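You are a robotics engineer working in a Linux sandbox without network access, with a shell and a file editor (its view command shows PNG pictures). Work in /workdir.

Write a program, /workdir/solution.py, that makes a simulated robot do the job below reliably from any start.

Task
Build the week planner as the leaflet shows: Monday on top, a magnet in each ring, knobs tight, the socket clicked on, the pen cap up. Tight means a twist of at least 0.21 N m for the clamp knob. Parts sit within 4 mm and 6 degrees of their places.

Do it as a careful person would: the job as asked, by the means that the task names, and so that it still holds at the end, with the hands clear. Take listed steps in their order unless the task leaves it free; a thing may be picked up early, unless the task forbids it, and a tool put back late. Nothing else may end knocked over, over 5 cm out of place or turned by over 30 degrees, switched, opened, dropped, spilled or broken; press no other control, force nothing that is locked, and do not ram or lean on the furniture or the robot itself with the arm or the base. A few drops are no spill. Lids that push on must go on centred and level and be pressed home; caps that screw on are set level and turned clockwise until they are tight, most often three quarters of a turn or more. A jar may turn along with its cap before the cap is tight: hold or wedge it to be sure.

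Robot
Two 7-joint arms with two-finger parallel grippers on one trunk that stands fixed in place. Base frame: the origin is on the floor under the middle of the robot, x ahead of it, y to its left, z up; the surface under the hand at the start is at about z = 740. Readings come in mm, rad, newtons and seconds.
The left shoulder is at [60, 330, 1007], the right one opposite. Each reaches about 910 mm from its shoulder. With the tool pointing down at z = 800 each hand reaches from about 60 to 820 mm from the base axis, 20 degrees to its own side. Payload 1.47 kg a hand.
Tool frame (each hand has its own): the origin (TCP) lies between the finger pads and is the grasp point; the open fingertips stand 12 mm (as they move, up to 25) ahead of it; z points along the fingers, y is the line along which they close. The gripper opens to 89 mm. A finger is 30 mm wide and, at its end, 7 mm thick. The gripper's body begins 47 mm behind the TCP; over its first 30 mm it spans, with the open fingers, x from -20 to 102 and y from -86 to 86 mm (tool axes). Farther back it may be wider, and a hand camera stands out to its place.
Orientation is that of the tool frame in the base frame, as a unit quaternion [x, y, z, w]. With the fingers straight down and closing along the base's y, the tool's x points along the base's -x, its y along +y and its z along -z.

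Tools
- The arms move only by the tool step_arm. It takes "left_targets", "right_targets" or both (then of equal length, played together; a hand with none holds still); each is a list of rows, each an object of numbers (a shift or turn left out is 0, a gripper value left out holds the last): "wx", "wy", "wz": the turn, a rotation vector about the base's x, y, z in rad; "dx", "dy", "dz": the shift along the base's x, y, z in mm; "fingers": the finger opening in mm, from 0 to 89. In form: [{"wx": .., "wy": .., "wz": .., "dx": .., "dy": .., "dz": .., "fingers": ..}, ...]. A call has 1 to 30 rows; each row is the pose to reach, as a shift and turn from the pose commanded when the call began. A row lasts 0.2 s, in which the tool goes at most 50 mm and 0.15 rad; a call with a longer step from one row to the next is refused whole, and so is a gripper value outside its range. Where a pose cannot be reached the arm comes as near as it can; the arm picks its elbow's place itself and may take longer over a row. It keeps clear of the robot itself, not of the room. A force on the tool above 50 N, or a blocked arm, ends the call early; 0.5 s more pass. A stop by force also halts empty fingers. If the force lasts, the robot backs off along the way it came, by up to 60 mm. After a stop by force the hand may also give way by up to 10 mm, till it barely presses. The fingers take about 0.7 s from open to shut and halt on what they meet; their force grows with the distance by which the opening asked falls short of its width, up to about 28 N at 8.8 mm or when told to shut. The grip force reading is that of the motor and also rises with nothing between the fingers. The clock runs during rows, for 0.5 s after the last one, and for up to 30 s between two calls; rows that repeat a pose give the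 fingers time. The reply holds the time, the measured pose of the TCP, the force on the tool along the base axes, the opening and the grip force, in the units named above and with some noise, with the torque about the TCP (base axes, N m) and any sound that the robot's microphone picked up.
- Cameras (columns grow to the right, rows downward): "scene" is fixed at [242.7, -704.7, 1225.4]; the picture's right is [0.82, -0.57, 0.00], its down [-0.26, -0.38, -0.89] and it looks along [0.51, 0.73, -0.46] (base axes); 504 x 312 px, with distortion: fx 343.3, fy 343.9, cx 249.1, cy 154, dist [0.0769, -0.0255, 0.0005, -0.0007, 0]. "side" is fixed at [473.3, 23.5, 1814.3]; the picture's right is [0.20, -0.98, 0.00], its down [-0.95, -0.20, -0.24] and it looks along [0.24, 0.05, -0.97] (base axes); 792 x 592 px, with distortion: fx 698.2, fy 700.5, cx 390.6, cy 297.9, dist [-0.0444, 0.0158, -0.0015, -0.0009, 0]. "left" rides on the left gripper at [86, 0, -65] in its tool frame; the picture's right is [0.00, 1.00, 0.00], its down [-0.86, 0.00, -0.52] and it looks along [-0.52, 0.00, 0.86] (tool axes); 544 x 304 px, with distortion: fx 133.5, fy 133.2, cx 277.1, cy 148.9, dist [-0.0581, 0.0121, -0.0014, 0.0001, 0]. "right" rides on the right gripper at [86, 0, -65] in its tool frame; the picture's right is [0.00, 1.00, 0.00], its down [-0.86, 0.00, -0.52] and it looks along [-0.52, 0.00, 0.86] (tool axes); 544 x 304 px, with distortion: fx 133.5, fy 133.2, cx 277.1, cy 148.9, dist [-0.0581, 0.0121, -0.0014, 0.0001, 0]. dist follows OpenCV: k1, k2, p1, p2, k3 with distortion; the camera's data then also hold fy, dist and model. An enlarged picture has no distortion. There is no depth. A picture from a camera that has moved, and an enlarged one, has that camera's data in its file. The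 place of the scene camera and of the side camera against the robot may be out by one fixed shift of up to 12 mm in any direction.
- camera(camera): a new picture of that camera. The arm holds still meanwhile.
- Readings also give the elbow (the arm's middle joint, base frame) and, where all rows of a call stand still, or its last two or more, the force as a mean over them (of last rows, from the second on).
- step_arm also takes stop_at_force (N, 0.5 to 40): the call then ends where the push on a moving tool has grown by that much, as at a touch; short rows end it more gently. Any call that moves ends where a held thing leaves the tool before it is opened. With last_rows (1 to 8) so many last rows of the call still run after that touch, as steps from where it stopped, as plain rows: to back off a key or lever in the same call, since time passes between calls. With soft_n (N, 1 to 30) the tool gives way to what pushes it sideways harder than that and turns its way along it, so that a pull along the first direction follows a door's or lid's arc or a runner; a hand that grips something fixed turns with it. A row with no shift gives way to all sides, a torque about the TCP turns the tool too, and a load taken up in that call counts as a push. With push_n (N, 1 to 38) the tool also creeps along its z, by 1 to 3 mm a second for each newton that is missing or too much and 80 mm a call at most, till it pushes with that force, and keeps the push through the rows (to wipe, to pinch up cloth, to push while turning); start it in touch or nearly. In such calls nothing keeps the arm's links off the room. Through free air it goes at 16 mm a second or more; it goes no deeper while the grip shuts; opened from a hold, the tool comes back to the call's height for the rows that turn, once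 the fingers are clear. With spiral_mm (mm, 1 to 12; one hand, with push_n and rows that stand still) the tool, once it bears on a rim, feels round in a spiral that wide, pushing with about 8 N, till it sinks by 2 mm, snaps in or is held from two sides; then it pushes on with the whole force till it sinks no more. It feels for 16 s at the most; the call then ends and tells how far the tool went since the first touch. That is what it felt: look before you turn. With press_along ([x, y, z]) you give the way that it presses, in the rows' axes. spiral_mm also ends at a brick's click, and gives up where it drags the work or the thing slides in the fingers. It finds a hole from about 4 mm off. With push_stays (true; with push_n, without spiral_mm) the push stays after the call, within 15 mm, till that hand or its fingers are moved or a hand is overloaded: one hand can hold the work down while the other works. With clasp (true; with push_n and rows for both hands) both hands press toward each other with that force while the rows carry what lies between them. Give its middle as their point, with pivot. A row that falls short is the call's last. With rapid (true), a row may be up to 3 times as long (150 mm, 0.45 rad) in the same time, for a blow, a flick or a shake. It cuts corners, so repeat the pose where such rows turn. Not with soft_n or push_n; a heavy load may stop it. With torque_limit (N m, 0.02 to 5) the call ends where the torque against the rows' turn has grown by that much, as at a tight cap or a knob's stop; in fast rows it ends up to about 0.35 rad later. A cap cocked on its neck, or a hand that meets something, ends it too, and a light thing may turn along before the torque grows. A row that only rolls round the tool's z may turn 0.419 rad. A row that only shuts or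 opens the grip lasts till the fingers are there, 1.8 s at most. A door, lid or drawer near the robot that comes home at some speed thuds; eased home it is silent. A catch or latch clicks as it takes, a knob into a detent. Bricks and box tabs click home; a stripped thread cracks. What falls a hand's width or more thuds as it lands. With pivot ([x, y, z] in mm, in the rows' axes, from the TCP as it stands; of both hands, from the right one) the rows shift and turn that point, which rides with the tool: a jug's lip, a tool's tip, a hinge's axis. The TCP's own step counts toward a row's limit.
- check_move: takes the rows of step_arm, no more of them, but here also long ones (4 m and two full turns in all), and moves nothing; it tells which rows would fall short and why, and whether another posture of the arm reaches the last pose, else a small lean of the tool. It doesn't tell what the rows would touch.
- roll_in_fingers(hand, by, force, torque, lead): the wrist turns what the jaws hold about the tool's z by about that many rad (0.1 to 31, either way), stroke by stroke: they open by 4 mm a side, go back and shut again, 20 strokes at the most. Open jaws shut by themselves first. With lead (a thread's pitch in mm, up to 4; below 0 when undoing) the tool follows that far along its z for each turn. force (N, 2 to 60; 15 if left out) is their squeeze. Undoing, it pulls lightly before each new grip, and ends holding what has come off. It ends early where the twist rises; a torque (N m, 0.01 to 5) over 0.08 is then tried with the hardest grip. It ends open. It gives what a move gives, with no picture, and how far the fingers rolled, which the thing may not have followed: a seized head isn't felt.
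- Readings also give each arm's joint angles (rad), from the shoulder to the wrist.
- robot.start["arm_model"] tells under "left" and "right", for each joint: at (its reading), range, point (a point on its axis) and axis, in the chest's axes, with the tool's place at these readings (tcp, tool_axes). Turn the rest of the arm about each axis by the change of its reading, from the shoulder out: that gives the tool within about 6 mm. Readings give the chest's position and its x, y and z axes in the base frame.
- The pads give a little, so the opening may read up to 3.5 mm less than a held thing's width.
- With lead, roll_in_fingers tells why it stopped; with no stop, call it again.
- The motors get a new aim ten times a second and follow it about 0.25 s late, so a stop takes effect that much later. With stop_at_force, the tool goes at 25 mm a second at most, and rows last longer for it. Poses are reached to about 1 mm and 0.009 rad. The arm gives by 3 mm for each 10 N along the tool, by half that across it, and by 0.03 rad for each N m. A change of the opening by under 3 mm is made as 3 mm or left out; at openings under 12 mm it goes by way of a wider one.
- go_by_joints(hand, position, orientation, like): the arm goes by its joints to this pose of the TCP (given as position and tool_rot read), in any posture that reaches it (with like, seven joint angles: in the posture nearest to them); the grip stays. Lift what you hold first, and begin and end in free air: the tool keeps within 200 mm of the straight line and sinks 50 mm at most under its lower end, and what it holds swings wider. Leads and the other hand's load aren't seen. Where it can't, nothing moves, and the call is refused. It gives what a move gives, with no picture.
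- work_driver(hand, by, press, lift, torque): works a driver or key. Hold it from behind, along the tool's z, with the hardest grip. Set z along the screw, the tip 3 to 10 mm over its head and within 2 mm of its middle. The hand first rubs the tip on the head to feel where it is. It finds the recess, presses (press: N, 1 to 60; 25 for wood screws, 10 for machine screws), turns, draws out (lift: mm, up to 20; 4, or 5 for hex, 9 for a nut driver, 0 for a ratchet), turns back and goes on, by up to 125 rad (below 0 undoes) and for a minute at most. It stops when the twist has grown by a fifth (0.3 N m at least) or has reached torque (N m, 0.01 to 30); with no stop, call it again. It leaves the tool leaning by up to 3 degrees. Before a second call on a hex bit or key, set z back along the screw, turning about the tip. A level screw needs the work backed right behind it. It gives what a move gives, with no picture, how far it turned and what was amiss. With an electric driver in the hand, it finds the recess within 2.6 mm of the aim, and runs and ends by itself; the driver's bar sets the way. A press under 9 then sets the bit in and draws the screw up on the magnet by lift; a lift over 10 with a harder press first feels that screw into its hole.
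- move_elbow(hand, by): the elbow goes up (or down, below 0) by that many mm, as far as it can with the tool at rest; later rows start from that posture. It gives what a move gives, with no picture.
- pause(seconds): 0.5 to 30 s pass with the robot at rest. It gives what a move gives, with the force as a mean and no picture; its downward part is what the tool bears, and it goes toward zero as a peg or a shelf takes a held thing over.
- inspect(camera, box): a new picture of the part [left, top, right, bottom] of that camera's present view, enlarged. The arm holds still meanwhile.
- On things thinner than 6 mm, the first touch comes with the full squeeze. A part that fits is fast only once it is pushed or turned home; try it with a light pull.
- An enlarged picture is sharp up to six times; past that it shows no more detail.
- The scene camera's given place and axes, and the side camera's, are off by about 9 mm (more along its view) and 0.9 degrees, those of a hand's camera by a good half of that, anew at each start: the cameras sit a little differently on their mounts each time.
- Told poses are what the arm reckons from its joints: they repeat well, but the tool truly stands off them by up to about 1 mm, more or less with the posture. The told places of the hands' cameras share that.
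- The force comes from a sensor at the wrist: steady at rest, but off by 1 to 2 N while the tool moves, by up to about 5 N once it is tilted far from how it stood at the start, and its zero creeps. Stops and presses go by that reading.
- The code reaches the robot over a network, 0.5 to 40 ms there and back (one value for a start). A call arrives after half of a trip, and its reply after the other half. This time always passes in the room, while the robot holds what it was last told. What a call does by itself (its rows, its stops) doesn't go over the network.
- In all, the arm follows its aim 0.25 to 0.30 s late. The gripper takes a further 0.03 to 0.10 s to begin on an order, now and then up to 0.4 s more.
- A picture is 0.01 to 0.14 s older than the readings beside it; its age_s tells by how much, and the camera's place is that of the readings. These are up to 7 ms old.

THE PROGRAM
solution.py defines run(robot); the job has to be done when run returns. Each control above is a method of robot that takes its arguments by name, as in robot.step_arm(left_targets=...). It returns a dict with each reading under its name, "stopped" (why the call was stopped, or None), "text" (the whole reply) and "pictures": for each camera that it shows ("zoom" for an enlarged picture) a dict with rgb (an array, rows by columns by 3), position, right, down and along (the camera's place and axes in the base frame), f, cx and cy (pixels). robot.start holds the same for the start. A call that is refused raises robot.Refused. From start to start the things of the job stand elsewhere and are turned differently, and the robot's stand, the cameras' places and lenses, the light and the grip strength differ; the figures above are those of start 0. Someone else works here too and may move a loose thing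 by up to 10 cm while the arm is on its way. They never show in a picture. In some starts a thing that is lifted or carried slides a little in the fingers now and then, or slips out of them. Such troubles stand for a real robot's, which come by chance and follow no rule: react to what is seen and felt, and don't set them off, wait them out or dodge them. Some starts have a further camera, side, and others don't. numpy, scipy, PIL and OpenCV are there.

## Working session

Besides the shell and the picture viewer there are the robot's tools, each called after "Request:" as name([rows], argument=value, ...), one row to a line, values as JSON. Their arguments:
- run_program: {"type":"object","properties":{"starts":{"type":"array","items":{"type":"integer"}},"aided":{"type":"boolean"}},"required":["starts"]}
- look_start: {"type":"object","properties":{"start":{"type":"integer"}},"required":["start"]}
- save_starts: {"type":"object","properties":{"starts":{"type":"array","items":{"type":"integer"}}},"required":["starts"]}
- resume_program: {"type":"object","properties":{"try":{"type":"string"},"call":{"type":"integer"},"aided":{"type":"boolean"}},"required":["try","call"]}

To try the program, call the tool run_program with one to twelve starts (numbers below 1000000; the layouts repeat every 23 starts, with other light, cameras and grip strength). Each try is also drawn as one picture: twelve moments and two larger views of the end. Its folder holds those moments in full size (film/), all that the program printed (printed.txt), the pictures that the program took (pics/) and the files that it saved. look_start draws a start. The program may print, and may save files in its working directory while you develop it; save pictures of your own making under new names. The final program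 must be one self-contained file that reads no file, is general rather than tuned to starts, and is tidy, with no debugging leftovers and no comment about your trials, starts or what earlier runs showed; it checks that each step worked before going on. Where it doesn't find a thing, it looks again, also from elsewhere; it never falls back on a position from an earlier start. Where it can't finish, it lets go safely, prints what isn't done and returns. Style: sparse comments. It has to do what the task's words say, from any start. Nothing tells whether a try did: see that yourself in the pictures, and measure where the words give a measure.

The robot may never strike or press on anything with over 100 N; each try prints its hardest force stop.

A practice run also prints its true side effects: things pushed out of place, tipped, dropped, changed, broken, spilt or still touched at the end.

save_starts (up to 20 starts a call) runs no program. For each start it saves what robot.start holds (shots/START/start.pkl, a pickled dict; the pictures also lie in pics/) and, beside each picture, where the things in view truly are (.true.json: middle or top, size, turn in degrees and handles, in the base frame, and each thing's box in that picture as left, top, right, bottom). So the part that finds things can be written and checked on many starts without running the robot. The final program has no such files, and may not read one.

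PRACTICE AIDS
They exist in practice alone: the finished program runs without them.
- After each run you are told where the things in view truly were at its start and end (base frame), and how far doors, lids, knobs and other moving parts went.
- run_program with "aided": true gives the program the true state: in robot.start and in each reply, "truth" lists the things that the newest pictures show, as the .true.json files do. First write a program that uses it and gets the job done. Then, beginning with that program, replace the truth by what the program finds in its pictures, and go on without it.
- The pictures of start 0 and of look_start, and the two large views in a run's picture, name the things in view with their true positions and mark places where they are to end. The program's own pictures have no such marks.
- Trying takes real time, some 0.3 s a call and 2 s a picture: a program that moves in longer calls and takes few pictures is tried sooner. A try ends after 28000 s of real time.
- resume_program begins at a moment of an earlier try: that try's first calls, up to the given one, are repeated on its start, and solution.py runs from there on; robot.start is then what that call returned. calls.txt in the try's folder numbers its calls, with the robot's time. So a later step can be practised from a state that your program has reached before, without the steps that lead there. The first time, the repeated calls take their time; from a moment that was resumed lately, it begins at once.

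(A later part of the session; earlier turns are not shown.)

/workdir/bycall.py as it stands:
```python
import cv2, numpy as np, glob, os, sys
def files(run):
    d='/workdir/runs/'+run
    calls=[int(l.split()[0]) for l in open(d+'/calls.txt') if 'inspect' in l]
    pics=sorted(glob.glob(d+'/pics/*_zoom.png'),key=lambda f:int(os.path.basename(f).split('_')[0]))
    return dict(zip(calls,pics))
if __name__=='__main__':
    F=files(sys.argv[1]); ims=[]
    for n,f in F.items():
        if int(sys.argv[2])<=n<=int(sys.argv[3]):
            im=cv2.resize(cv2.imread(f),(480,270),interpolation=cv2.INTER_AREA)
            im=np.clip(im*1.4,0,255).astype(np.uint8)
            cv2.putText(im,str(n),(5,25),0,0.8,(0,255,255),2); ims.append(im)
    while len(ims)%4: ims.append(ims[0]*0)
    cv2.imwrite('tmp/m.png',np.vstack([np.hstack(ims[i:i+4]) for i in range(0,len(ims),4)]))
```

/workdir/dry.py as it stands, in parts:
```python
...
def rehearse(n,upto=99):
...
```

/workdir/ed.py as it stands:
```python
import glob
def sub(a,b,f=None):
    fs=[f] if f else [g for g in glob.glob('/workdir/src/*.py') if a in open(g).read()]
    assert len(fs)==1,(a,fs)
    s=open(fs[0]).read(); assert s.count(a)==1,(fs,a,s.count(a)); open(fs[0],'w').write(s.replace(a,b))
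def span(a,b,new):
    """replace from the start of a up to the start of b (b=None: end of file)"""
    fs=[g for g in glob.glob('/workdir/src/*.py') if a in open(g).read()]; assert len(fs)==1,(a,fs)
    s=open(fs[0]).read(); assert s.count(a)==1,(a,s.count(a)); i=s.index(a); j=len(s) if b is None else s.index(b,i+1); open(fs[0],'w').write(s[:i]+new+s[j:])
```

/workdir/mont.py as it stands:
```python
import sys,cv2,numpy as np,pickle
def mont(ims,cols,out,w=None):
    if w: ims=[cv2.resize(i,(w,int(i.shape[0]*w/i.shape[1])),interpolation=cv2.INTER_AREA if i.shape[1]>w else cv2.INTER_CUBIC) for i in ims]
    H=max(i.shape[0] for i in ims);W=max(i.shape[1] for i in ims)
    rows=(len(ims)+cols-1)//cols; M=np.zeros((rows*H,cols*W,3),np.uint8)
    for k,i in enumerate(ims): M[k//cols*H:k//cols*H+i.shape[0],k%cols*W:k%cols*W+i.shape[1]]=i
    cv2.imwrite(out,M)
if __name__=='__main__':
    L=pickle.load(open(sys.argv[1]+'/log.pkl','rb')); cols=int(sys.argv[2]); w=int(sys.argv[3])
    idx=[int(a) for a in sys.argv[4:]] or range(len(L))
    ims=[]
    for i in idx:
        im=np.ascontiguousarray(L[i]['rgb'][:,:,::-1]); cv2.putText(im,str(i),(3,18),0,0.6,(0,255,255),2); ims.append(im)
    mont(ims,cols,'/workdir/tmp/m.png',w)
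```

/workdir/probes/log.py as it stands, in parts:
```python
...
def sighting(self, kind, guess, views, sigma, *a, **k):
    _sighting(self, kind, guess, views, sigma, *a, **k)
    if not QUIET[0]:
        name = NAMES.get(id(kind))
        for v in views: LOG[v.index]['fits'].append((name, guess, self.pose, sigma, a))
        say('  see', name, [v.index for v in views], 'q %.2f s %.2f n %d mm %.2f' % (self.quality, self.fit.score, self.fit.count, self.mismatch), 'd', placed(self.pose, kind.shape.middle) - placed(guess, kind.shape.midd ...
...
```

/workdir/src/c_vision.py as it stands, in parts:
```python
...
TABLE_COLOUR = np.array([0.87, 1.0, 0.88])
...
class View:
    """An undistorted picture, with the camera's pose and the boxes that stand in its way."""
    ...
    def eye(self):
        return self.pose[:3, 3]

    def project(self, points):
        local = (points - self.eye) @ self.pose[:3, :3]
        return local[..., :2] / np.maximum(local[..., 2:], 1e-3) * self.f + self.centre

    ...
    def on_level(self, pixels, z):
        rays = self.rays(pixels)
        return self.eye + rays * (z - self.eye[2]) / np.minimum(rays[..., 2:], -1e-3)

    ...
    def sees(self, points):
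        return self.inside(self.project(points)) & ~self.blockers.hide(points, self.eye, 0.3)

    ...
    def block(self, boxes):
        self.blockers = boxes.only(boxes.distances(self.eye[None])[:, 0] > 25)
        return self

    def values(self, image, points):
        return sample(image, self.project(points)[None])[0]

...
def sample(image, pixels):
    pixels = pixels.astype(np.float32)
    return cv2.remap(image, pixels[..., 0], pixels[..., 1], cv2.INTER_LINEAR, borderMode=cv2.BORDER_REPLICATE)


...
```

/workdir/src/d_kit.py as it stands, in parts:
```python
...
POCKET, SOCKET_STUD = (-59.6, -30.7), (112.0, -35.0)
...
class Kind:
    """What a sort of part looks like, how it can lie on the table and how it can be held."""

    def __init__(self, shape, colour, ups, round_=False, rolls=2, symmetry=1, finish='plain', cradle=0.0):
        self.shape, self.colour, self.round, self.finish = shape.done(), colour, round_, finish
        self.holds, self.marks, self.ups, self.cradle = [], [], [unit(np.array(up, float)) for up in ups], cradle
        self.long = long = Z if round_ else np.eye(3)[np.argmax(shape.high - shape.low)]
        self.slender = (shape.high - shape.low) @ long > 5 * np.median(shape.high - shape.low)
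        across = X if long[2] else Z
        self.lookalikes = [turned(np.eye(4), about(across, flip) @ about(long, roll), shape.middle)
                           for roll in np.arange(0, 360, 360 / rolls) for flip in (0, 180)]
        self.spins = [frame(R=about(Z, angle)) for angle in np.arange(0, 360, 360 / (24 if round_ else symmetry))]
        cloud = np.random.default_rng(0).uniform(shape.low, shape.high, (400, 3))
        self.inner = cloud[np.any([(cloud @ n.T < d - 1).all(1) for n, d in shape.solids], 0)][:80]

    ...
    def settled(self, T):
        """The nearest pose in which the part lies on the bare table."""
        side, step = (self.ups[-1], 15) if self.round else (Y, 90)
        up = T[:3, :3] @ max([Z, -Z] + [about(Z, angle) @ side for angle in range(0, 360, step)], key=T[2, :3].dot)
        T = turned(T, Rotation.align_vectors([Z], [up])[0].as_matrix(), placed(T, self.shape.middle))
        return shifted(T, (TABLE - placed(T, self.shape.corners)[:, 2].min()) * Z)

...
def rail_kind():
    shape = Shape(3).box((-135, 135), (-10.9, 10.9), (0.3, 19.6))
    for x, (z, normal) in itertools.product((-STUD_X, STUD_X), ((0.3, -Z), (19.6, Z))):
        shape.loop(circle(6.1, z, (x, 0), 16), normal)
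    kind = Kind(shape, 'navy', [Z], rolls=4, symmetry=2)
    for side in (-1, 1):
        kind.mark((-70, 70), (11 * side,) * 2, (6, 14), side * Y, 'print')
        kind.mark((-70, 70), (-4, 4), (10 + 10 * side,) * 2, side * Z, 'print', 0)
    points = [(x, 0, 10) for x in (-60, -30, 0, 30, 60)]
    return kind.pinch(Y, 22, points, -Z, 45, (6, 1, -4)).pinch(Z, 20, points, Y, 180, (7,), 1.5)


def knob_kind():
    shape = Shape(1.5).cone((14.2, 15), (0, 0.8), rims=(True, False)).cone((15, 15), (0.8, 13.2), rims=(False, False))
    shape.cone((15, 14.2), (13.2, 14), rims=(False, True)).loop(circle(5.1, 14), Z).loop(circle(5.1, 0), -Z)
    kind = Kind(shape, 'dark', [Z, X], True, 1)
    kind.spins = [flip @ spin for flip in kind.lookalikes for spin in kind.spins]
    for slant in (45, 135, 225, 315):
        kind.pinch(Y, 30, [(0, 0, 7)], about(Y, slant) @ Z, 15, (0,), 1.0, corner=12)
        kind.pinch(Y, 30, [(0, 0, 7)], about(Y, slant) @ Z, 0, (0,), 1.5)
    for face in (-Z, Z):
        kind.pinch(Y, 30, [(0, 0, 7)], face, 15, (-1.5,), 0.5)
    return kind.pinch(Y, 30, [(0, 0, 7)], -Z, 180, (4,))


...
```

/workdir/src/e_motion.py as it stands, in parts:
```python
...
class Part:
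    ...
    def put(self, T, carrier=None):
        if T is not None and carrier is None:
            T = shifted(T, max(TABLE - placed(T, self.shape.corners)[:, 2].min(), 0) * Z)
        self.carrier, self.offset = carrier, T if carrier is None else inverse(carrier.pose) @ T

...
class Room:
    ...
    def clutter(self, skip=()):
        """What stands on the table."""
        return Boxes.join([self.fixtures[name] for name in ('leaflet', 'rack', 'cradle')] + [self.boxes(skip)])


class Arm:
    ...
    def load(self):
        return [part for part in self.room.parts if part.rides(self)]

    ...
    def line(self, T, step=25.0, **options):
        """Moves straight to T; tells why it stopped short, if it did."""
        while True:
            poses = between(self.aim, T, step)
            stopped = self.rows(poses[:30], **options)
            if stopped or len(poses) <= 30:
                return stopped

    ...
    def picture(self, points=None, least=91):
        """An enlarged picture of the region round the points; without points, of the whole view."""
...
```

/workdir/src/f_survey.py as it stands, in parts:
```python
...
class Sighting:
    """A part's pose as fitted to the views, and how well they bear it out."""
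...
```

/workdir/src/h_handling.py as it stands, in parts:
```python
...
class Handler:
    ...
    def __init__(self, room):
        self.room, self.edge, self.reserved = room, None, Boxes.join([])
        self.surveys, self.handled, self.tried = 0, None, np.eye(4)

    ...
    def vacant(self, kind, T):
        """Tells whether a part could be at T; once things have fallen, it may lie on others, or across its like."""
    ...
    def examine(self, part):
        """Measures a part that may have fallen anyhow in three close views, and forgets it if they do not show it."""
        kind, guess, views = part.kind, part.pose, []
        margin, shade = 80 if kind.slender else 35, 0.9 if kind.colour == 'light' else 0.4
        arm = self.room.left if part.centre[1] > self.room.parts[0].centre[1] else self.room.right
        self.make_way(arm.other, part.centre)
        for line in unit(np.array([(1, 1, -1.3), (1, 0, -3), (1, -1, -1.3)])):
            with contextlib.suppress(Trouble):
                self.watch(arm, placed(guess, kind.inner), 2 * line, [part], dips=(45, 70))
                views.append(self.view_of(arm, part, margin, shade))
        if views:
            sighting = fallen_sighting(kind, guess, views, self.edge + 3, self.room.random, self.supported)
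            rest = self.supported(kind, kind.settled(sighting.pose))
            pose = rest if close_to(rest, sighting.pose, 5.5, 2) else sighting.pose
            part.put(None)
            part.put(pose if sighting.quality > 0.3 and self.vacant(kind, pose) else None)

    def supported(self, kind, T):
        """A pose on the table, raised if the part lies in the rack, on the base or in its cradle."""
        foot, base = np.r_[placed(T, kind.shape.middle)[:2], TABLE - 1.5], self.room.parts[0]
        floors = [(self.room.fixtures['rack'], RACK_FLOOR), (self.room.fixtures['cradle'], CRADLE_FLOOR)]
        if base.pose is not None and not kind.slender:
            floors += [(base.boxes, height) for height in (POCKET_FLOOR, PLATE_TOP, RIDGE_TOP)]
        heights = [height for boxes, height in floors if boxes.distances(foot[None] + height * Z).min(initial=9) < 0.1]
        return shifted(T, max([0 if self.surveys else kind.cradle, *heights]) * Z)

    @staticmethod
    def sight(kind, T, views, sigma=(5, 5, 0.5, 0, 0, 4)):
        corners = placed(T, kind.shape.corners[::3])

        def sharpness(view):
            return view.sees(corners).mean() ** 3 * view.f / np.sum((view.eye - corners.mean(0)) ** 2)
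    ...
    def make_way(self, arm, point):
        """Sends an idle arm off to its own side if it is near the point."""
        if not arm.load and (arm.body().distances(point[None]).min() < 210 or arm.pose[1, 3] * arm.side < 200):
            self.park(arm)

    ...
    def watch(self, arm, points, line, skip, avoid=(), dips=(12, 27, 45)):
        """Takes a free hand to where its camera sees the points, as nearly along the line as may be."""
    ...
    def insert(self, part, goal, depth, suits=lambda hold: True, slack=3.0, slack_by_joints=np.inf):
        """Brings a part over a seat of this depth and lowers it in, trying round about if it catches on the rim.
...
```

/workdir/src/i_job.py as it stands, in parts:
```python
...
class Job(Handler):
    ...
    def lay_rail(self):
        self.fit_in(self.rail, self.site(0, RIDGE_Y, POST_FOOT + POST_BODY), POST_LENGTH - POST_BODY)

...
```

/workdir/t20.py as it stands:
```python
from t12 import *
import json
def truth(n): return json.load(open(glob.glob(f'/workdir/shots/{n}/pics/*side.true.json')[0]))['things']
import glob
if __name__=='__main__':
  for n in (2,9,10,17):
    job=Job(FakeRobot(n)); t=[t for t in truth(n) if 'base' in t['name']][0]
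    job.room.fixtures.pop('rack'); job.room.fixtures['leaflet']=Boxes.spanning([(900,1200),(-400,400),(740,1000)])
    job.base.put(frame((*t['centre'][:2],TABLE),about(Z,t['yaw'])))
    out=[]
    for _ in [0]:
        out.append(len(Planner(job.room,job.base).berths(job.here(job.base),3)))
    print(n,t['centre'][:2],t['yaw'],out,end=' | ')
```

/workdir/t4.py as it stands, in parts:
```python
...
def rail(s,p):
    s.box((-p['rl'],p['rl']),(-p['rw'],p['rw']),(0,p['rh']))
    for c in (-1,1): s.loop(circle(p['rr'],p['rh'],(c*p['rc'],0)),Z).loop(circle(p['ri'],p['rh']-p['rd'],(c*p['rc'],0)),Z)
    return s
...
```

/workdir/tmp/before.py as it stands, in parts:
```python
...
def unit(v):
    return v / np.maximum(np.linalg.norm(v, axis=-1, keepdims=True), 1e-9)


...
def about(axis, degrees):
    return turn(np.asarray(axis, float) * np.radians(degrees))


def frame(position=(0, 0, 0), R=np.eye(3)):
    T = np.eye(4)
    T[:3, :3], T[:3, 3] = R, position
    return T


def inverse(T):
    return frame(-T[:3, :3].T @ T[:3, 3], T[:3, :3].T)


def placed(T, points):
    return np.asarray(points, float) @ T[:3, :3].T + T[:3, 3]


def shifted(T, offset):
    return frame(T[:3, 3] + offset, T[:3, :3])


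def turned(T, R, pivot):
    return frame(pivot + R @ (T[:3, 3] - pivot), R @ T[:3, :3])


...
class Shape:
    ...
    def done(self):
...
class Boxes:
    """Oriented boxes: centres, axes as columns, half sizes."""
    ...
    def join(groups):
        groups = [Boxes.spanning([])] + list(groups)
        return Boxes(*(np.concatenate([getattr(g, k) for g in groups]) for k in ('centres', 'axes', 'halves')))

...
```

```bash
cd /workdir && sed -n 136,262p src/h_handling.py; grep -n "def picture" -A28 src/e_motion.py | cut -d- -f2-; grep -n "^class View" -A62 src/*.py | cut -d- -f3-; cat t10.py | head -50; sed -n 149,158p src/d_kit.py; sed -n 1,12p src/d_kit.py
```

```text
    def supported(self, kind, T):
        """A pose on the table, raised if the part lies in the rack, on the base or in its cradle."""
        foot, base = np.r_[placed(T, kind.shape.middle)[:2], TABLE - 1.5], self.room.parts[0]
        floors = [(self.room.fixtures['rack'], RACK_FLOOR), (self.room.fixtures['cradle'], CRADLE_FLOOR)]
        if base.pose is not None and not kind.slender:
            floors += [(base.boxes, height) for height in (POCKET_FLOOR, PLATE_TOP, RIDGE_TOP)]
        heights = [height for boxes, height in floors if boxes.distances(foot[None] + height * Z).min(initial=9) < 0.1]
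        return shifted(T, max([0 if self.surveys else kind.cradle, *heights]) * Z)

    @staticmethod
    def sight(kind, T, views, sigma=(5, 5, 0.5, 0, 0, 4)):
        corners = placed(T, kind.shape.corners[::3])

        def sharpness(view):
            return view.sees(corners).mean() ** 3 * view.f / np.sum((view.eye - corners.mean(0)) ** 2)

        return Sighting(kind, T, sorted(views, key=sharpness)[-2:], sigma)

    def make_way(self, arm, point):
        """Sends an idle arm off to its own side if it is near the point."""
        if not arm.load and (arm.body().distances(point[None]).min() < 210 or arm.pose[1, 3] * arm.side < 200):
            self.park(arm)

    def park(self, arm):
        places = ((430, 520, 270, 20), (480, 480, 320, 45), (520, 440, 300, 70))
        if not any(arm.reach(frame((x, y * arm.side, TABLE + z), tool_axes(0, pitch))) for x, y, z, pitch in places):
            raise Trouble(f'the {arm.hand} arm cannot get out of the way')

    def view_of(self, arm, part, margin=12, shade=0.4):
        view = arm.picture(grown(part, part.pose, margin))
        view.shade = shade
        return view.block(Boxes.join([view.blockers, self.room.clutter([part])]))

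    def look_at(self, arm, part):
        """Measures a part where it lies or is held; fails if it is no longer there."""
        view, kind, held = self.view_of(arm, part, 18), part.kind, isinstance(part.carrier, Arm)
        sigma = (1.5, 1.5, 1.5, 0.5, 0.5, 0.5) if held else (4, 4, 1, 0.2, 0.2, 3)
        sighting = Sighting(kind, part.pose, [view], sigma).or_slid(sigma)
        if held and sighting.quality < 0.45:
            return
        if sighting.quality < 0.3:
            raise Trouble(f'the {part.name} is not where it was')
        doubtful = sighting.marks and sighting.mismatch > 0.3
        best = sighting.best_lookalike(np.array(sigma) / 2, 0.15) if doubtful else sighting
        sunk = 0 if held else (part.centre - placed(best.pose, part.shape.middle))[2]
        part.put(shifted(best.pose, sunk * Z), part.carrier)
        if best is not sighting:
            self.handled = None
            raise Trouble(f'the {part.name} lies another way round')

    def look_in_hand(self, arm, part):
        """Follows how the part slides in the fingers by comparing looks; fails if it has slipped out."""
        part.check_held()
        tool, views, kind = arm.pose, [self.view_of(arm, part)], part.kind
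        grasp = tool[:3, :3], tool[:3, 3]
        if part.looks is None:
            sighting = Sighting(kind, part.pose, views, (1.5, 0.3, 0.7, 0.2, 0.4, 0.3), *grasp)
            across = tool[:3, 0] @ (placed(sighting.pose, part.shape.middle) - part.centre)
            part.put(shifted(part.pose, across * tool[:3, 0] * (not kind.slender)), arm)
            part.looks = inverse(tool) @ sighting.pose
            return
        former, wide = tool @ part.looks, (3, 0.2, 3, 0.2, 3, 0.2)
        same = Sighting(kind, former, views, (0.5, 0.2, 0.5, 0.2, 0.3, 0.2), *grasp)
        moved = Sighting(kind, former, views, wide, *grasp).or_slid(wide)
        if moved.fit.score > max(same.fit.score + 0.15, 0.3) and moved.quality > same.quality:
            part.regrip(moved.pose @ inverse(former) @ part.pose)
            part.looks = inverse(tool) @ moved.pose

    def watch(self, arm, points, line, skip, avoid=(), dips=(12, 27, 45)):
        """Takes a free hand to where its camera sees the points, as nearly along the line as may be."""
        centre, distance = (points.min(0) + points.max(0)) / 2, 150 + 0.35 * np.linalg.norm(np.ptp(points, axis=0))
        screens = Boxes.join([arm.other.body(), self.room.boxes(skip)])
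        obstacles, hand, stands = Boxes.join([arm.obstacles(), *avoid]), gripper_boxes(89), []
        for yaw, dip, lean, far in itertools.product(range(-100, 101, 20), dips, (15, 35), (1, 1.3, 1.8)):
            sight, R = about(Z, yaw) @ about(Y, dip) @ X, tool_axes(yaw, 121 - dip - lean)
            T = frame(centre - far * distance * sight - R @ arm.mount[:3, 3], R)
            cost = far / 3 + yaw * arm.side / 900 + max(TABLE + 120 - T[2, 3], 0) / 150
            stands.append((cost - abs(sight @ line) - 1.5 * arm.sees_from(T, points, screens), T))
        fit = (T for _, T in sorted(stands, key=lambda stand: stand[0])
               if hand.at(T).clearance(obstacles) > 25 and arm.postures([T], obstacles, 10)[1].min(initial=99) < 5)
        if not any(arm.reach(T, opening=89, avoid=avoid) for T in itertools.islice(fit, 6)):
            raise Trouble(f'the {arm.hand} hand has nowhere to watch from')

    def view_on_site(self, arm, part, points, least=0.4):
        """A view of the part whose camera pose is trued up by what it shows of the planner so far."""
        base, built = self.room.parts[0], Shape(2.5)
        members = [other for other in self.room.parts if other is base or other.rides(base) and other is not part]
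        for member in members:
            built.include(member.shape, inverse(base.pose) @ member.pose)
        view = arm.picture(points)
        hands, view.shade = view.blockers, 0.4
        view.block(Boxes.join([hands, self.room.boxes(members)]))
        fit = Fit([(built.done(), view)], base.pose, (2, 2, 2, 0.3, 0.3, 0.4), pivot=points.mean(0))
        if fit.score < least:
            raise Trouble('the base is not where it was')
        view.pose = base.pose @ inverse(fit.pose) @ view.pose
        return view.block(Boxes.join([hands, self.room.boxes([part])]))

    def follow_base(self, arm, part, points):
        """Takes a view on site and notes from it how the planner has shifted on the table."""
        base, view, centre = self.room.parts[0], self.view_on_site(arm, part, points, 0.3), points.mean(0)
        drift = arm.pose @ arm.mount @ inverse(view.pose)
        drift = shifted(turned(np.eye(4), about(Z, heading(drift[:3, 0])), centre),
                        flattened(placed(drift, centre) - centre, Z))
        base.put(drift @ base.pose)
        view.pose = drift @ view.pose
        return view

    def line_up(self, part, seat):
        """Measures how a held part stands to the rim of its seat; a short one takes both cameras."""
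        arm, kind, ends = part.carrier, part.kind, grown(part, seat, 20)
        tool, points = arm.pose, np.vstack([grown(part, part.pose, 15), ends, ends - 20 * Z])
        views = [self.view_on_site(arm.other, part, points)]
        if not kind.slender:
            with contextlib.suppress(Trouble):
                views.append(self.view_on_site(arm, part, points))
        sigma, grasp = (3, 0.5, 3, 0.3, 2, 0.3), (tool[:3, :3], tool[:3, 3])
        best = Sighting(kind, part.pose, views, sigma, *grasp).or_slid(sigma).or_sunk(sigma)
        for angle in (8, -8, 16, -16, 24, -24):
            if best.quality < 0.4:
                other = Sighting(kind, turned(part.pose, about(tool[:3, 1], angle), tool[:3, 3]), views, sigma, *grasp)
                best = other if other.quality > max(best.quality + 0.1, 0.4) else best
        if best.marks and best.mismatch > 0.3:
            best = best.best_lookalike(np.array(sigma) / 4, 0.15)
        change = gap(best.pose, part.pose)
        if best.quality > 0.3:
324:    def picture(self, points=None, least=91):
        """An enlarged picture of the region round the points; without points, of the whole view."""
        camera, lens = self.pose @ self.mount, self.lens
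        size = np.array(lens['rgb'].shape[1::-1], float)
        low, high = np.zeros(2), size
        if points is not None:
            local = placed(inverse(camera), points)
            flat = local[:, :2] / np.maximum(local[:, 2:], 10)
            r2 = np.minimum(np.sum(flat ** 2, 1, keepdims=True), 5)
            scale = lens['f'] * (1 + lens['dist'][0] * r2 + lens['dist'][1] * r2 ** 2)
            pixels = flat * scale + [lens['cx'], lens['cy']]
            low, high = np.clip(pixels.min(0), 0, size), np.clip(pixels.max(0), 0, size)
            span = size * np.clip(np.max((high - low + 8) / size), least / size[0], 1)
            low = np.clip((low + high - span) / 2, 0, size - span)
            high = low + span
        picture = self.room.call('inspect', camera=self.hand, box=np.r_[low, high].tolist())['pictures']['zoom']
        hands = Boxes.join([gripper_boxes(self.width).at(self.pose), self.other.body()])
        return View(picture, camera, self.white).block(hands)

    def calibrate(self):
        """Finds how the camera really sits from pictures of the hand's own fingers over bare table."""
        shots = []
        for opening in (22, 55, 89):
            self.grip(opening)
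            corners = [(x, y, 10) for x in (-35, 22) for y in (-64, 64)]
            shots.append((finger_outline(self.width), self.picture(placed(self.pose, corners))))
        for sigma in ((4, 4, 7, 0.6, 0.6, 0.6), (1, 1, 1.5, 0.4, 0.4, 0.4)):
            for _, view in shots:
                view.pose, view.blockers = self.mount, Boxes.join([])
src/c_vision.py:30:class View:
    """An undistorted picture, with the camera's pose and the boxes that stand in its way."""

    def __init__(self, picture, pose, white):
        self.rgb, self.pose, self.white, self.blockers = picture['rgb'], pose, white, Boxes.join([])
        self.f, self.centre = picture['f'], np.array([picture['cx'], picture['cy']])
        self.size = np.array(self.rgb.shape[1::-1])
        self.image = cv2.GaussianBlur(self.rgb.astype(np.float32), (0, 0), 0.6)
        self.tones, self.shade = {}, 1.0

    @property
    def eye(self):
        return self.pose[:3, 3]

    def project(self, points):
        local = (points - self.eye) @ self.pose[:3, :3]
        return local[..., :2] / np.maximum(local[..., 2:], 1e-3) * self.f + self.centre

    def rays(self, pixels):
        flat = (np.asarray(pixels, float) - self.centre) / self.f
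        return np.concatenate([flat, np.ones_like(flat[..., :1])], -1) @ self.pose[:3, :3].T

    def on_level(self, pixels, z):
        rays = self.rays(pixels)
        return self.eye + rays * (z - self.eye[2]) / np.minimum(rays[..., 2:], -1e-3)

    def inside(self, pixels, border=3):
        return np.all((pixels >= border) & (pixels < self.size - border), -1)

    def sees(self, points):
        return self.inside(self.project(points)) & ~self.blockers.hide(points, self.eye, 0.3)

    def clear_at(self, z, edge=0.0):
        """A mask of the pixels through which this level is in sight, against the table beyond its edge."""
        pixels = np.stack(np.meshgrid(*(np.arange(2, size, 4) for size in self.size)), -1)
        clear = self.sees(self.on_level(pixels.reshape(-1, 2), z)).reshape(pixels.shape[:2])
        clear &= self.on_level(pixels, TABLE)[..., 0] > edge
        return cv2.resize(clear.astype(np.float32), tuple(self.size.tolist()))

    def block(self, boxes):
        self.blockers = boxes.only(boxes.distances(self.eye[None])[:, 0] > 25)
        return self

    def values(self, image, points):
        return sample(image, self.project(points)[None])[0]

    def tone(self, colour):
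        """How well each pixel matches the named colour, from 0 to 1."""
        if colour not in self.tones:
            self.tones[colour] = colour_match(self.image / self.white, colour, self.shade)
        return self.tones[colour]


def sample(image, pixels):
    pixels = pixels.astype(np.float32)
    return cv2.remap(image, pixels[..., 0], pixels[..., 1], cv2.INTER_LINEAR, borderMode=cv2.BORDER_REPLICATE)


class Trace:
    """The edges that a view should show of a shape, and the edges that it does show across them."""

    def __init__(self, shape, T, view, colour, axes, pivot, sigma, reach=None):
        eye = placed(inverse(T), view.eye)
from lib import *
def views(run):
    out=[]
    for p in pickle.load(open(f'/workdir/runs/{run}/log.pkl','rb')):
        if isinstance(p['rgb'],bytes): p['rgb']=cv2.imdecode(np.frombuffer(p['rgb'],np.uint8),1)
        v=View(p,p['pose'],p['white']); v.p=p; v.blockers=Boxes(**p['blockers']); out.append(v)
    return out
def kinds(): return dict(base=base_kind(),post=post_kind(),rail=rail_kind(),knob=knob_kind(),magnet=magnet_kind(),eraser=eraser_kind(),socket=socket_kind(),pen=pen_kind(),**{c:strip_kind(c) for c in DAYS.values()})
def calib(V):
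    mount=V[0].p['mount']; shots=[(finger_outline(v.p['w']),v) for v in V]
    for sigma in ((4, 4, 7, 0.6, 0.6, 0.6), (1, 1, 1.5, 0.4, 0.4, 0.4)):
        for _,v in shots: v.pose=mount; v.blockers=Boxes.join([])
        fit=Fit(shots,np.eye(4),sigma,axes=mount[:3,:3],pivot=mount[:3,3]); mount=inverse(fit.pose)@mount
    for v in V: v.pose=mount
    return mount,fit
if __name__=='__main__':
    L=views('011_start4'); ims=[]
    for i in (0,4,7,10):
        m,f=calib(L[i:i+3]); print(f.score,xyz(inverse(L[0 if i==0 else 4].p['mount'])@m)); ims+=[overlay(v,items=[(finger_outline(v.p['w']),np.eye(4))],s=1,gamma=0.6) for v in L[i:i+3]]
    mont(ims,3,'tmp/m.png',480)
    def fill(self, T, views):
        """The share of the part's outline that has its colour."""
        points = placed(T, self.inner)
        tones = np.concatenate([view.values(view.tone(self.colour), points)[view.sees(points)] for view in views])
        return tones.mean() if len(tones) > 5 else 0.0


def base_kind():
    shape = Shape(3).box((-135, 135), (-60, 1), (1.9, 15)).box((-135, 135), (39, 60), (1.9, 15))
    shape.box((-135, 135), (1, 39), (1.9, 39.2)).cone((7, 7), (15, 23.4), SOCKET_STUD, (False, True))


# ---------------------------------------------------------------- the kit

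DAYS = {'Friday': 'orange', 'Thursday': 'pink', 'Wednesday': 'blue', 'Tuesday': 'green', 'Monday': 'yellow'}
RIDGE_Y, RIDGE_TOP, PLATE_TOP, HOLE_X, STUD_X = 20.0, 40.0, 16.0, 115.0, 119.5
POST_FOOT, POST_BODY, POST_LENGTH, STRIP_HEIGHT = 6.0, 187.0, 221.0, 30.0
RAIL_TOP, POCKET_FLOOR, SOCKET_TOP, PEN_FLOOR, RACK_FLOOR, CRADLE_FLOOR = 213.0, 8.0, 64.0, 27.0, 4.0, 3.0
POCKET, SOCKET_STUD = (-59.6, -30.7), (112.0, -35.0)


class Hold:
```

```bash
cd /workdir && cat > t80.py <<'E'
from t10 import *
import glob, os
out=[]
for d in sorted(glob.glob('/workdir/runs/081_*')+glob.glob('/workdir/runs/079_*')+glob.glob('/workdir/runs/076_*')):
    try: P=pickle.load(open(d+'/log.pkl','rb'))
    except Exception: continue
    for i,p in enumerate(P):
        F=[(s,T) for name,g,T,s,a in p['fits'] if name=='rail' and T[2,2]>0.98]
        if F:
            s,T=max(F,key=lambda f:f[0])
            if s>0.4:
                q=dict(p); q['fits']=[]; out.append((os.path.basename(d),i,q,T))
pickle.dump(out,open('/workdir/tmp/rail.pkl','wb')); print(len(out))
rows=[]
for run,i,p,T in out:
    pose=p.get('pose2',p['pose']); eye=placed(inverse(T),pose[:3,3])-(0,0,10)
    if abs(unit(eye)[1])<0.8: continue
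    if isinstance(p['rgb'],bytes): p['rgb']=cv2.imdecode(np.frombuffer(p['rgb'],np.uint8),1)
    v=View(p,pose,p['white']); side=np.sign(eye[1])
    u,z=np.meshgrid(np.arange(-110,110,.125),np.arange(20,0,-.25))
    pts=placed(T,np.stack([-side*u,0*u+11*side,z],-1).reshape(-1,3))
    rows.append(sample(v.image,v.project(pts).reshape(*u.shape,2)))
print(len(rows))
im=np.vstack(rows[:8]).clip(0,255).astype(np.uint8).copy()
for x in range(-100,101,10):
    c=int((x+110)*8); cv2.line(im,(c,0),(c,12),(0,255,255),1); cv2.putText(im,str(x),(c+2,12),0,0.45,(0,255,255),1)
cv2.imwrite('tmp/m.png',im)
prof=np.mean([r[16:64].sum(2).max(0)/r[16:64].sum(2).max() for r in rows],0)
print(' '.join(f'{x}:{prof[int((x+110)*8)]:.1f}' for x in range(-95,96) if prof[int((x+110)*8)]<0.55))
E
timeout 200 python3 t80.py; cat lib.py | head -12
```

```text
import glob,pickle,sys,time
exec(''.join(open(f).read() for f in sorted(glob.glob('/workdir/src/*.py'))))
from mont import mont
np.set_printoptions(suppress=True,linewidth=200,precision=2)
def overlay(view,fit=None,s=2,items=(),gamma=0.8):
    im=cv2.resize(np.clip((view.rgb[:,:,::-1]/255.)**gamma*255,0,255).astype(np.uint8),None,fx=s,fy=s,interpolation=cv2.INTER_CUBIC)
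    for sh,T in items:
        tr=Trace(sh,T,view,None,np.eye(3),T[:3,3],np.ones(7),3)
        if tr.count:
            w=tr.match(np.zeros(7),1.5)[1]/tr.weight
            for u,k in zip(tr.pixels,w): cv2.circle(im,tuple(((u+0.5)*s*16-8).astype(int)),14,(0,255,0) if k>0.4 else (0,0,255),-1,cv2.LINE_AA,4)
    return im
Traceback (most recent call last):
  File "/workdir/t80.py", line 11, in <module>
    if s>0.4:
       ^^^^^
TypeError: '>' not supported between instances of 'tuple' and 'float'
```

View /workdir/tmp/m.png

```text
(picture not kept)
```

```bash
cd /workdir && grep -n "fits'" dev.py | head -3; sed -i "s/s,T=max(F,key=lambda f:f\[0\])/s,T=F[0]/; s/if s>0.4:/if True:/" t80.py && timeout 250 python3 t80.py
```

```text
221
66
-95:0.2 -94:0.2 -93:0.2 -92:0.2 -91:0.3 -90:0.3 -89:0.5 -34:0.5 -33:0.3 -32:0.3 -31:0.3 -30:0.5 -12:0.5 -4:0.5 -3:0.5 5:0.5 6:0.5 13:0.5 14:0.4 15:0.3 16:0.2 17:0.3 18:0.3 19:0.5 35:0.5 36:0.5 38:0.5 39:0.5 47:0.5 48:0.3 49:0.3 50:0.4 51:0.5 89:0.5 90:0.3 91:0.3 92:0.3 93:0.3 94:0.3 95:0.3
```

View /workdir/tmp/m.png

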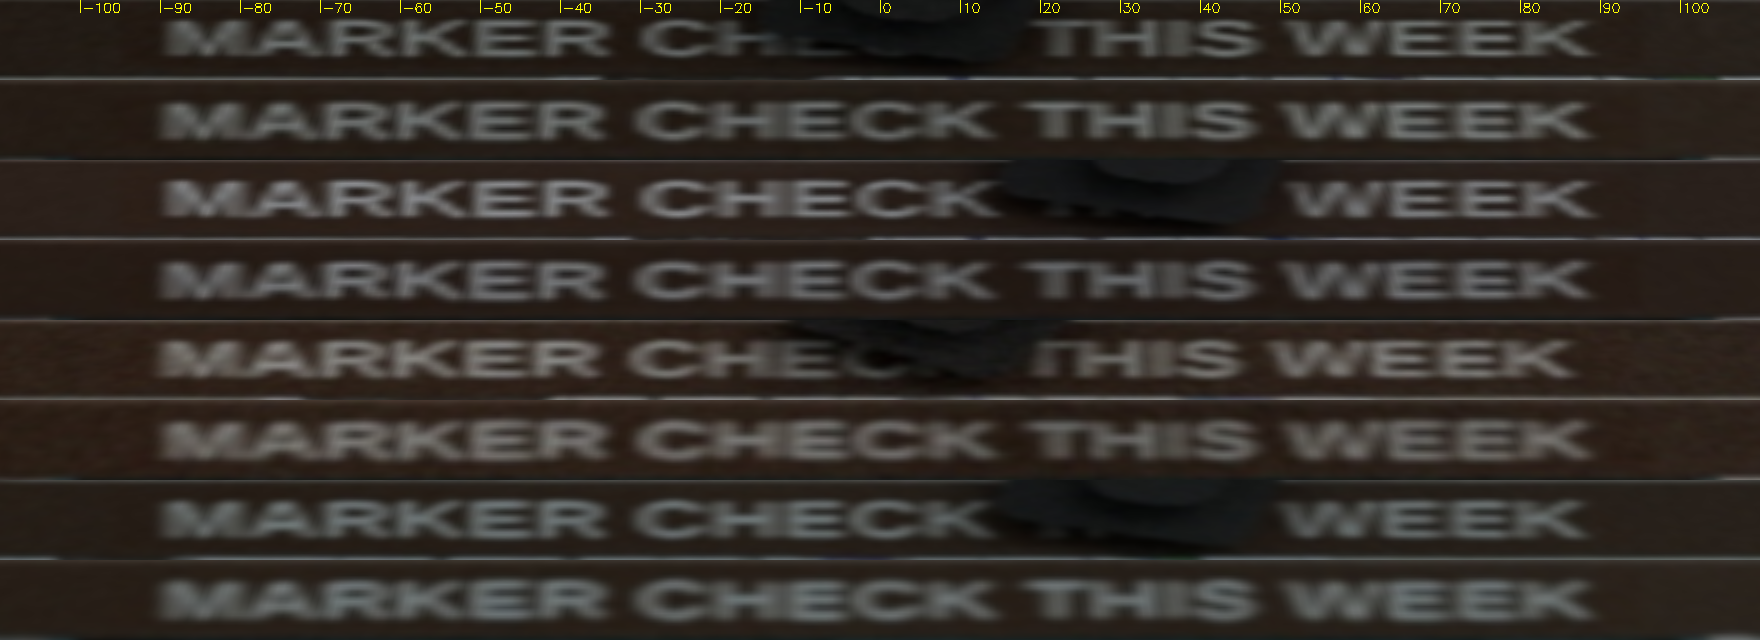

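```bash
cd /workdir && cp -r src bak/src_19a && cat > tmp/e1.py <<'E'
from ed import sub
sub('''POCKET, SOCKET_STUD = (-59.6, -30.7), (112.0, -35.0)
''','''POCKET, SOCKET_STUD = (-59.6, -30.7), (112.0, -35.0)
TITLE_GAPS = (-32.0, 16.5, 49.0)
''')
sub('''def knob_kind():
''','''def legibility(T, view):
    """How clearly the gaps between the words of the head rail's title show where this pose has them."""
    side = np.sign(placed(inverse(T), view.eye)[1])

    def light(middle, offsets):
        patch = placed(T, [(-side * (middle + u), 11 * side, z) for u in offsets for z in range(6, 15)])
        return view.values(view.image, patch).mean() + 1 if view.sees(patch).all() else np.nan

    def dip(middle):
        beside = np.minimum(light(middle, range(-11, -2)), light(middle, range(3, 12)))
        return np.clip(np.nan_to_num(1 - light(middle, (-1, 0, 1)) / beside), -0.2, 0.5)

    return max(np.mean([dip(middle + shift) for middle in TITLE_GAPS]) for shift in range(-5, 6))


def knob_kind():
''')
sub('''            part.put(pose if sighting.quality > 0.3 and self.vacant(kind, pose) else None)
''','''            part.put(pose if sighting.quality > 0.3 and self.vacant(kind, pose) else None)
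        if kind.titled and part.pose is not None:
            self.read_title(arm, part, views)

    def read_title(self, arm, part, views):
        """Tells from its title which way up a fallen part is."""
        title = placed(part.pose, [(x, 0, 10) for x in range(-70, 71, 10)])
        with contextlib.suppress(Trouble):
            self.watch(arm, title, 2 * part.pose[:3, 1], [part], dips=(27, 45, 70))
            view = arm.picture(title)
            views = views + [view.block(Boxes.join([view.blockers, self.room.clutter([part])]))]
        facing = [view for view in views if abs(unit(view.eye - part.centre) @ part.pose[:3, 1]) > 0.45]
        other = turned(part.pose, about(part.pose[:3, 1], 180), part.centre)
        if sum(legibility(other, view) - legibility(part.pose, view) for view in facing) > 0.05:
            part.put(other)
''')
sub('''    def __init__(self, shape, colour, ups, round_=False, rolls=2, symmetry=1, finish='plain', cradle=0.0):
        self.shape, self.colour, self.round, self.finish = shape.done(), colour, round_, finish
''','''    def __init__(self, shape, colour, ups, round_=False, rolls=2, symmetry=1, finish='plain', cradle=0.0, titled=False):
        self.shape, self.colour, self.round, self.finish, self.titled = shape.done(), colour, round_, finish, titled
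''')
sub("Kind(shape, 'navy', [Z], rolls=4, symmetry=2)","Kind(shape, 'navy', [Z], rolls=4, symmetry=2, titled=True)")
E
python3 -c "import sys; sys.path.insert(0,'.'); exec(open('tmp/e1.py').read())"; awk 'length>120' src/*.py
cat > t81.py <<'E'
from t10 import *
K=rail_kind(); R=[]
for run,i,p,T in pickle.load(open('/workdir/tmp/rail.pkl','rb')):
    pose=p.get('pose2',p['pose']); c=placed(T,K.shape.middle); f=unit(pose[:3,3]-c)@T[:3,1]
    if abs(f)<0.45: continue
    if isinstance(p['rgb'],bytes): p['rgb']=cv2.imdecode(np.frombuffer(p['rgb'],np.uint8),1)
    v=View(p,pose,p['white']); v.blockers=Boxes(**p['blockers'])
    t=time.time(); a,b=legibility(T,v),legibility(turned(T,about(T[:3,1],180),c),v)
    R.append((f,v.f/np.linalg.norm(v.eye-c),a,b,time.time()-t,c[2]))
R=np.array(R)
for name,m in (('front, on site',(R[:,0]>0)&(R[:,5]>800)),('back, on site',(R[:,0]<0)&(R[:,5]>800)),('front, table',(R[:,0]>0)&(R[:,5]<800)),('back, table',(R[:,0]<0)&(R[:,5]<800))):
    if m.any(): print(name,m.sum(),'px/mm',R[m,1].mean().round(2),'margins',np.sort(R[m,2]-R[m,3]))
print('time',R[:,4].max())
E
python3 t81.py
cat > t82.py <<'E'
from t10 import *
import json
from bycall import files
F=files('083_start8005'); K=rail_kind(); V={}
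for n in (729,738,742,747,752):
    j=json.load(open(F[n][:-4]+'.json')); j['rgb']=cv2.imread(F[n])[:,:,::-1].copy()
    V[n]=View(j,frame(np.array(j['position'],float),np.array([j['right'],j['down'],j['along']]).T),np.ones(3))
v=V[729]; white=np.median(v.image.reshape(-1,3),0)/TABLE_COLOUR
a,b=v.on_level(np.array([[125,50],[194,253]])*v.size/(480,270),762)
x=unit(a-b); T=frame(R=np.c_[x,-Z,np.cross(x,-Z)]); T=shifted(T,(a+b)/2-11*Z-placed(T,K.shape.middle))
for n,v in V.items():
    v.white=white; s=Sighting(K,T,[v],(6,6,1,0.2,0.2,3)); c=placed(s.pose,K.shape.middle)
    print(n,round(s.quality,2),round(legibility(s.pose,v),2),round(legibility(turned(s.pose,about(s.pose[:3,1],180),c),v),2))
E
python3 t82.py
```

```text
front, on site 46 px/mm 1.28 margins [0.12 0.12 0.12 0.13 0.13 0.13 0.14 0.14 0.14 0.23 0.23 0.23 0.23 0.24 0.24 0.25 0.25 0.26 0.27 0.29 0.3  0.3  0.32 0.47 0.48 0.48 0.48 0.48 0.49 0.49 0.49 0.5  0.5  0.5  0.51 0.51 0.51 0.51 0.52
 0.52 0.52 0.52 0.52 0.52 0.52 0.53]
back, on site 20 px/mm 1.27 margins [0.12 0.12 0.13 0.13 0.24 0.24 0.24 0.24 0.28 0.29 0.48 0.49 0.49 0.5  0.51 0.51 0.52 0.52 0.52 0.53]
front, table 1 px/mm 0.59 margins [0.28]
back, table 3 px/mm 0.61 margins [0.29 0.31 0.39]
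time 0.2969794273376465
729 0.47 0.46 -0.04
738 0.43 0.23 -0.08
742 0.7 0.28 -0.06
747 0.38 0.3 -0.04
752 0.54 0.39 0.01
```

```bash
cd /workdir && cat c2.sh d2.sh mk.sh; wc -l dry.py dry_hooks.py chaos.py; cat probes/p30.py; sed -n 1,80p dry_hooks.py; tail -25 dry.py
```

```text
#!/bin/bash
# c2.sh SEED.. : verbose logs in tmp/ch/SEED, last lines in tmp/ch/all
export OMP_NUM_THREADS=1 OPENBLAS_NUM_THREADS=1; cd /workdir; : > tmp/ch/all
printf '%s\n' "$@" | xargs -P ${P:-2} -I{} sh -c 'timeout 500 python3 -u chaos.py {} v > tmp/ch/{} 2>&1 || echo {} timeout >> tmp/ch/{}; tail -1 tmp/ch/{} >> tmp/ch/all'
#!/bin/bash
# d2.sh layouts... : dry runs on two cores
export OMP_NUM_THREADS=1 OPENBLAS_NUM_THREADS=1; cd /workdir
printf '%s\n' "$@" | xargs -P 2 -I{} sh -c 'python3 dry.py {} 2>&1 | tail -5' | cut -c1-600
#!/bin/bash
# mk.sh [@run:call] "stmt"... : dev build with the steps inlined (EXTRA=probe files)
cd /workdir; python3 cfg.py "$@"; echo "CFG = $(python3 -c "import json;print(json.load(open('cfg.json')))")" > tmp/cfg_inline.py
./build.sh probes/log.py probes/drop.py probes/p19.py $EXTRA tmp/cfg_inline.py
   86 dry.py
   62 dry_hooks.py
   77 chaos.py
  225 total
_pen = Job.stand_pen
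def stand_pen(self):
    global RETRIES
    if not DONE.get('pen'):
        DONE['pen'] = 1; RETRIES = 4; rng = np.random.default_rng(CALLS[0])
        if rng.uniform() < GAP[0]:
            R = about(Z, rng.choice([0, 180])) @ about(Y, 90); pen = self.pen
            T = self.base.pose @ frame(np.array([rng.uniform(-100, -70), -12, 50]) - R @ pen.shape.middle, R)
            b = self.bring(pen, Spot([T @ f @ s for s in pen.kind.spins for f in pen.kind.lookalikes], 30 * unit(Z - self.base.pose[:3, 1])))
            b.arm.grip(b.opening); b.arm.line(backed(b.arm.aim)); pen.put(None); say('DROPPED pen in the gap')
            raise Trouble('probe')
        drops(1, CALLS[0], ['pen'], 25)
    return _pen(self)
Job.stand_pen, GAP = stand_pen, [0.35]
def find_rings(self):
    arm, faces = self.room.left, [placed(strip.pose, strip.kind.inner[:20]) for strip in self.strips]
    self.make_way(arm.other, self.base.centre)
    self.watch(arm, np.vstack(faces), self.base.pose[:3, 1], self.strips)
    for l,(s,x) in enumerate(zip(self.strips,(34,-36,70,0,34))): self.rings[l]=frame((x,-3,15),about(X,90))
Job.find_rings=find_rings
class Sighting0:
    def __init__(s, kind, pose, *a, **k): s.pose, s.quality = pose, 1
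import lib; lib.Sighting=Sighting0
def live(job, v):
    if isinstance(v, tuple) and len(v) == 2 and isinstance(v[0], str) and v[0][0] == '@':
        return job.room.parts[v[1]] if v[0] == '@part' else getattr(job.room, v[1]) if v[0] == '@arm' else Hold(**v[1]) if v[0] == '@hold' else Boxes(**v[1])
    if isinstance(v, dict): return {k: live(job, x) for k, x in v.items()}
    if isinstance(v, list): return [live(job, x) for x in v]
    return v
def load(run, call):
    _, st, readings, states = pickle.load(open(glob.glob(f'/workdir/runs/{run}*/ck_{call}.pkl')[0], 'rb'))
    robot = Dry(0); robot.start = st; job = Job(robot); robot.room = job.room; robot.notes = []; robot.takes = 0; robot.step = ''
    job.room.readings.update(readings)
    for o, d in zip([job, job.room, *job.room.arms, *job.room.parts], states): vars(o).update(live(job, d))
    if 'cradle' not in job.room.fixtures:
        job.pen.put(shifted(job.pen.pose,1.5*Z),job.pen.carrier); p=Part('p',job.pen.kind); p.put(p.kind.resting(X,825,320,90)); job.room.fixtures['cradle']=cradle_under(p)
    job.room.setbacks=[]
    return job
def fixt(job):
    for k in ('rack', 'leaflet'):
        b = job.room.fixtures[k]; print(k, b.centres[0].round(), b.halves[0].round(), round(heading(b.axes[0][:, 0])))

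_drag=Handler.drag
def drag(s,part):
    a=part.centre; t=time.time(); r=_drag(s,part); print('  drag',r,a.round(),part.centre.round(),'%.1fs'%(time.time()-t)); return r
Handler.drag=drag

Handler.view_of=lambda s,arm,*a: V0(arm)

_glide=Arm.glide; GL=[]
def glide(s,path,T):
    c=s.room.robot.calls; at=s.chain.forward(np.vstack([joint_line(a,b) for a,b in zip(path,path[1:])]))[0][:,:3,3]; L=np.r_[0,np.cumsum(np.linalg.norm(np.diff(at,axis=0),axis=1))]
    hops=[]; h=s.hop
    def hop(q,T): hops.append(round(gap(s.pose,T)[0])); return h(q,T)
    s.hop=hop
    try: r=_glide(s,path,T)
    finally: del s.hop
    say('  glide',s.load[0].name,'RRT' if isinstance(path,list) else '%.1fs'%LT.pop(),'len %.0f/%.0f'%(L[-1],np.linalg.norm(at[0]-at[-1])),'z',np.interp(np.linspace(0,L[-1],6),L,at[:,2]-TABLE).round().astype(int),'minx %.0f'%at[:,0].min(),'calls',s.room.robot.calls-c,'hops',hops); return r
Arm.glide=glide

_low=Arm.low_route; LT=[]
def low(s,g):
    t=time.time(); r=_low(s,g); LT.append(time.time()-t)
    if r is None: say('    no low route'); s.room.robot.notes.append('nolow:'+s.room.robot.step)
    return r
Arm.low_route=low

def touch_on(s, magnet, seat): magnet.carrier.line(seat @ inverse(magnet.offset)); return 0, 9
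Job.touch_on, Job.press_on = touch_on, nop

def find_rings(self):
    self.front_view()
    for l,x in enumerate((34,-36,70,0,34)): self.rings[l]=frame((x,-3,15),about(X,90))
Job.find_rings=find_rings; V0.block=lambda s,b: s
real_gather=Job.gather_strays
Job.gather_strays=lambda s: s.front_view() and set()
    t=(by('eraser') or [dict(centre=[860,-340,753],yaw=0,foot_top_z=[740])])[0]; put(job.eraser,t,Z,t['yaw'])
    put(job.pen,dict(centre=[825,320,751],foot_top_z=[743]),X,90)
    if job.pen.pose[1,2]>0: job.pen.put(job.pen.pose@job.pen.kind.lookalikes[1])
    room.fixtures['cradle']=cradle_under(job.pen)
    for p,T in zip(job.knobs,L['knobs']+[job.knobs[0].kind.resting(Z,530,-420),job.knobs[0].kind.resting(Z,620,-430)]): p.put(T)
    job.socket.put((L['socket']+[job.socket.kind.resting(Z,740,-350)])[0])
    job.park(room.left); room.right.travel(frame((600,30,TABLE+280),tool_axes(0,30)))
    return job
def rehearse(n,upto=99):
    job=setup(n); r=job.room.robot; out=[]; t0=time.time()
    for i,(name,step,*a) in enumerate(list(job.steps())[:upto]):
        if i==0: continue
        r.step=str(i); r.takes=0; say('STEP',i,name); t1=time.process_time()
        try: step(*a)
        except Trouble as e:
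            out.append(f'{i}:FAIL({e})')
            try: job.recover()
            except Trouble as e: out.append(f'RECOVER({e})'); break
            continue
        if r.takes>1 or time.process_time()-t1>25: out.append(f'{i}:{r.takes}'+(f'/{time.process_time()-t1:.0f}s' if time.process_time()-t1>25 else ''))
    if upto==99: print(n,job.base.pose[:2,3].round(),*out,*set(r.notes),r.calls,f'{time.time()-t0:.0f}s',flush=True)
    return job
if __name__=='__main__':
    for n in sys.argv[1:]:
        if n.isdigit(): rehearse(int(n))
```

```bash
cd /workdir && cat > t83.py <<'E'
from dry import *
import lib
n=int(sys.argv[1])
for roll in map(int,sys.argv[2:]):
    job=rehearse(n,9); rail=job.rail; K=rail.kind; r=job.room.robot
    c=rail.centre; T=K.settled(turned(rail.pose,about(Z,12)@about(rail.pose[:3,0],roll),c)); rail.put(T)
    arm=job.room.right; seen=[]
    def picture(points=None,least=91):
        v=View(dict(rgb=np.zeros((304,544,3),np.uint8),f=400,cx=272,cy=152),arm.pose@arm.mount,np.ones(3)); seen.append(v); return v
    arm.picture=picture; t=time.time()
    job.make_way(arm.other,rail.centre); job.read_title(arm,rail,[]); del arm.picture
    info=[(round(abs(unit(v.eye-rail.centre)@rail.pose[:3,1]),2),round(np.linalg.norm(v.eye-rail.centre))) for v in seen]
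    same=np.allclose(T,rail.pose); r.takes=0
    try: job.lay_rail(); res='laid, up=%.2f'%rail.pose[2,2]
    except Trouble as e: res=f'FAIL {e}'
    print(n,roll,info,same,res,'takes',r.takes,'%.0fs'%(time.time()-t),flush=True)
E
export OMP_NUM_THREADS=1 OPENBLAS_NUM_THREADS=1; (timeout 280 python3 t83.py 1 90 180 2>&1 | tail -5 | cut -c1-300) & (timeout 280 python3 t83.py 4 -90 180 2>&1 | tail -5 | cut -c1-300); wait
```

```text
1 90 [(np.float64(0.94), 199)] True laid, up=1.00 takes 2 8s
  drag False [ 645. -279.  750.] [ 645. -279.  750.] 1.5s
1 180 [(np.float64(0.81), 358)] True FAIL the head rail is out of reach takes 0 7s
4 -90 [(np.float64(0.94), 199)] True laid, up=1.00 takes 2 9s
  drag False [ 726. -279.  750.] [ 726. -279.  750.] 1.8s
4 180 [(np.float64(0.66), 358)] True FAIL the head rail is out of reach takes 0 8s
```

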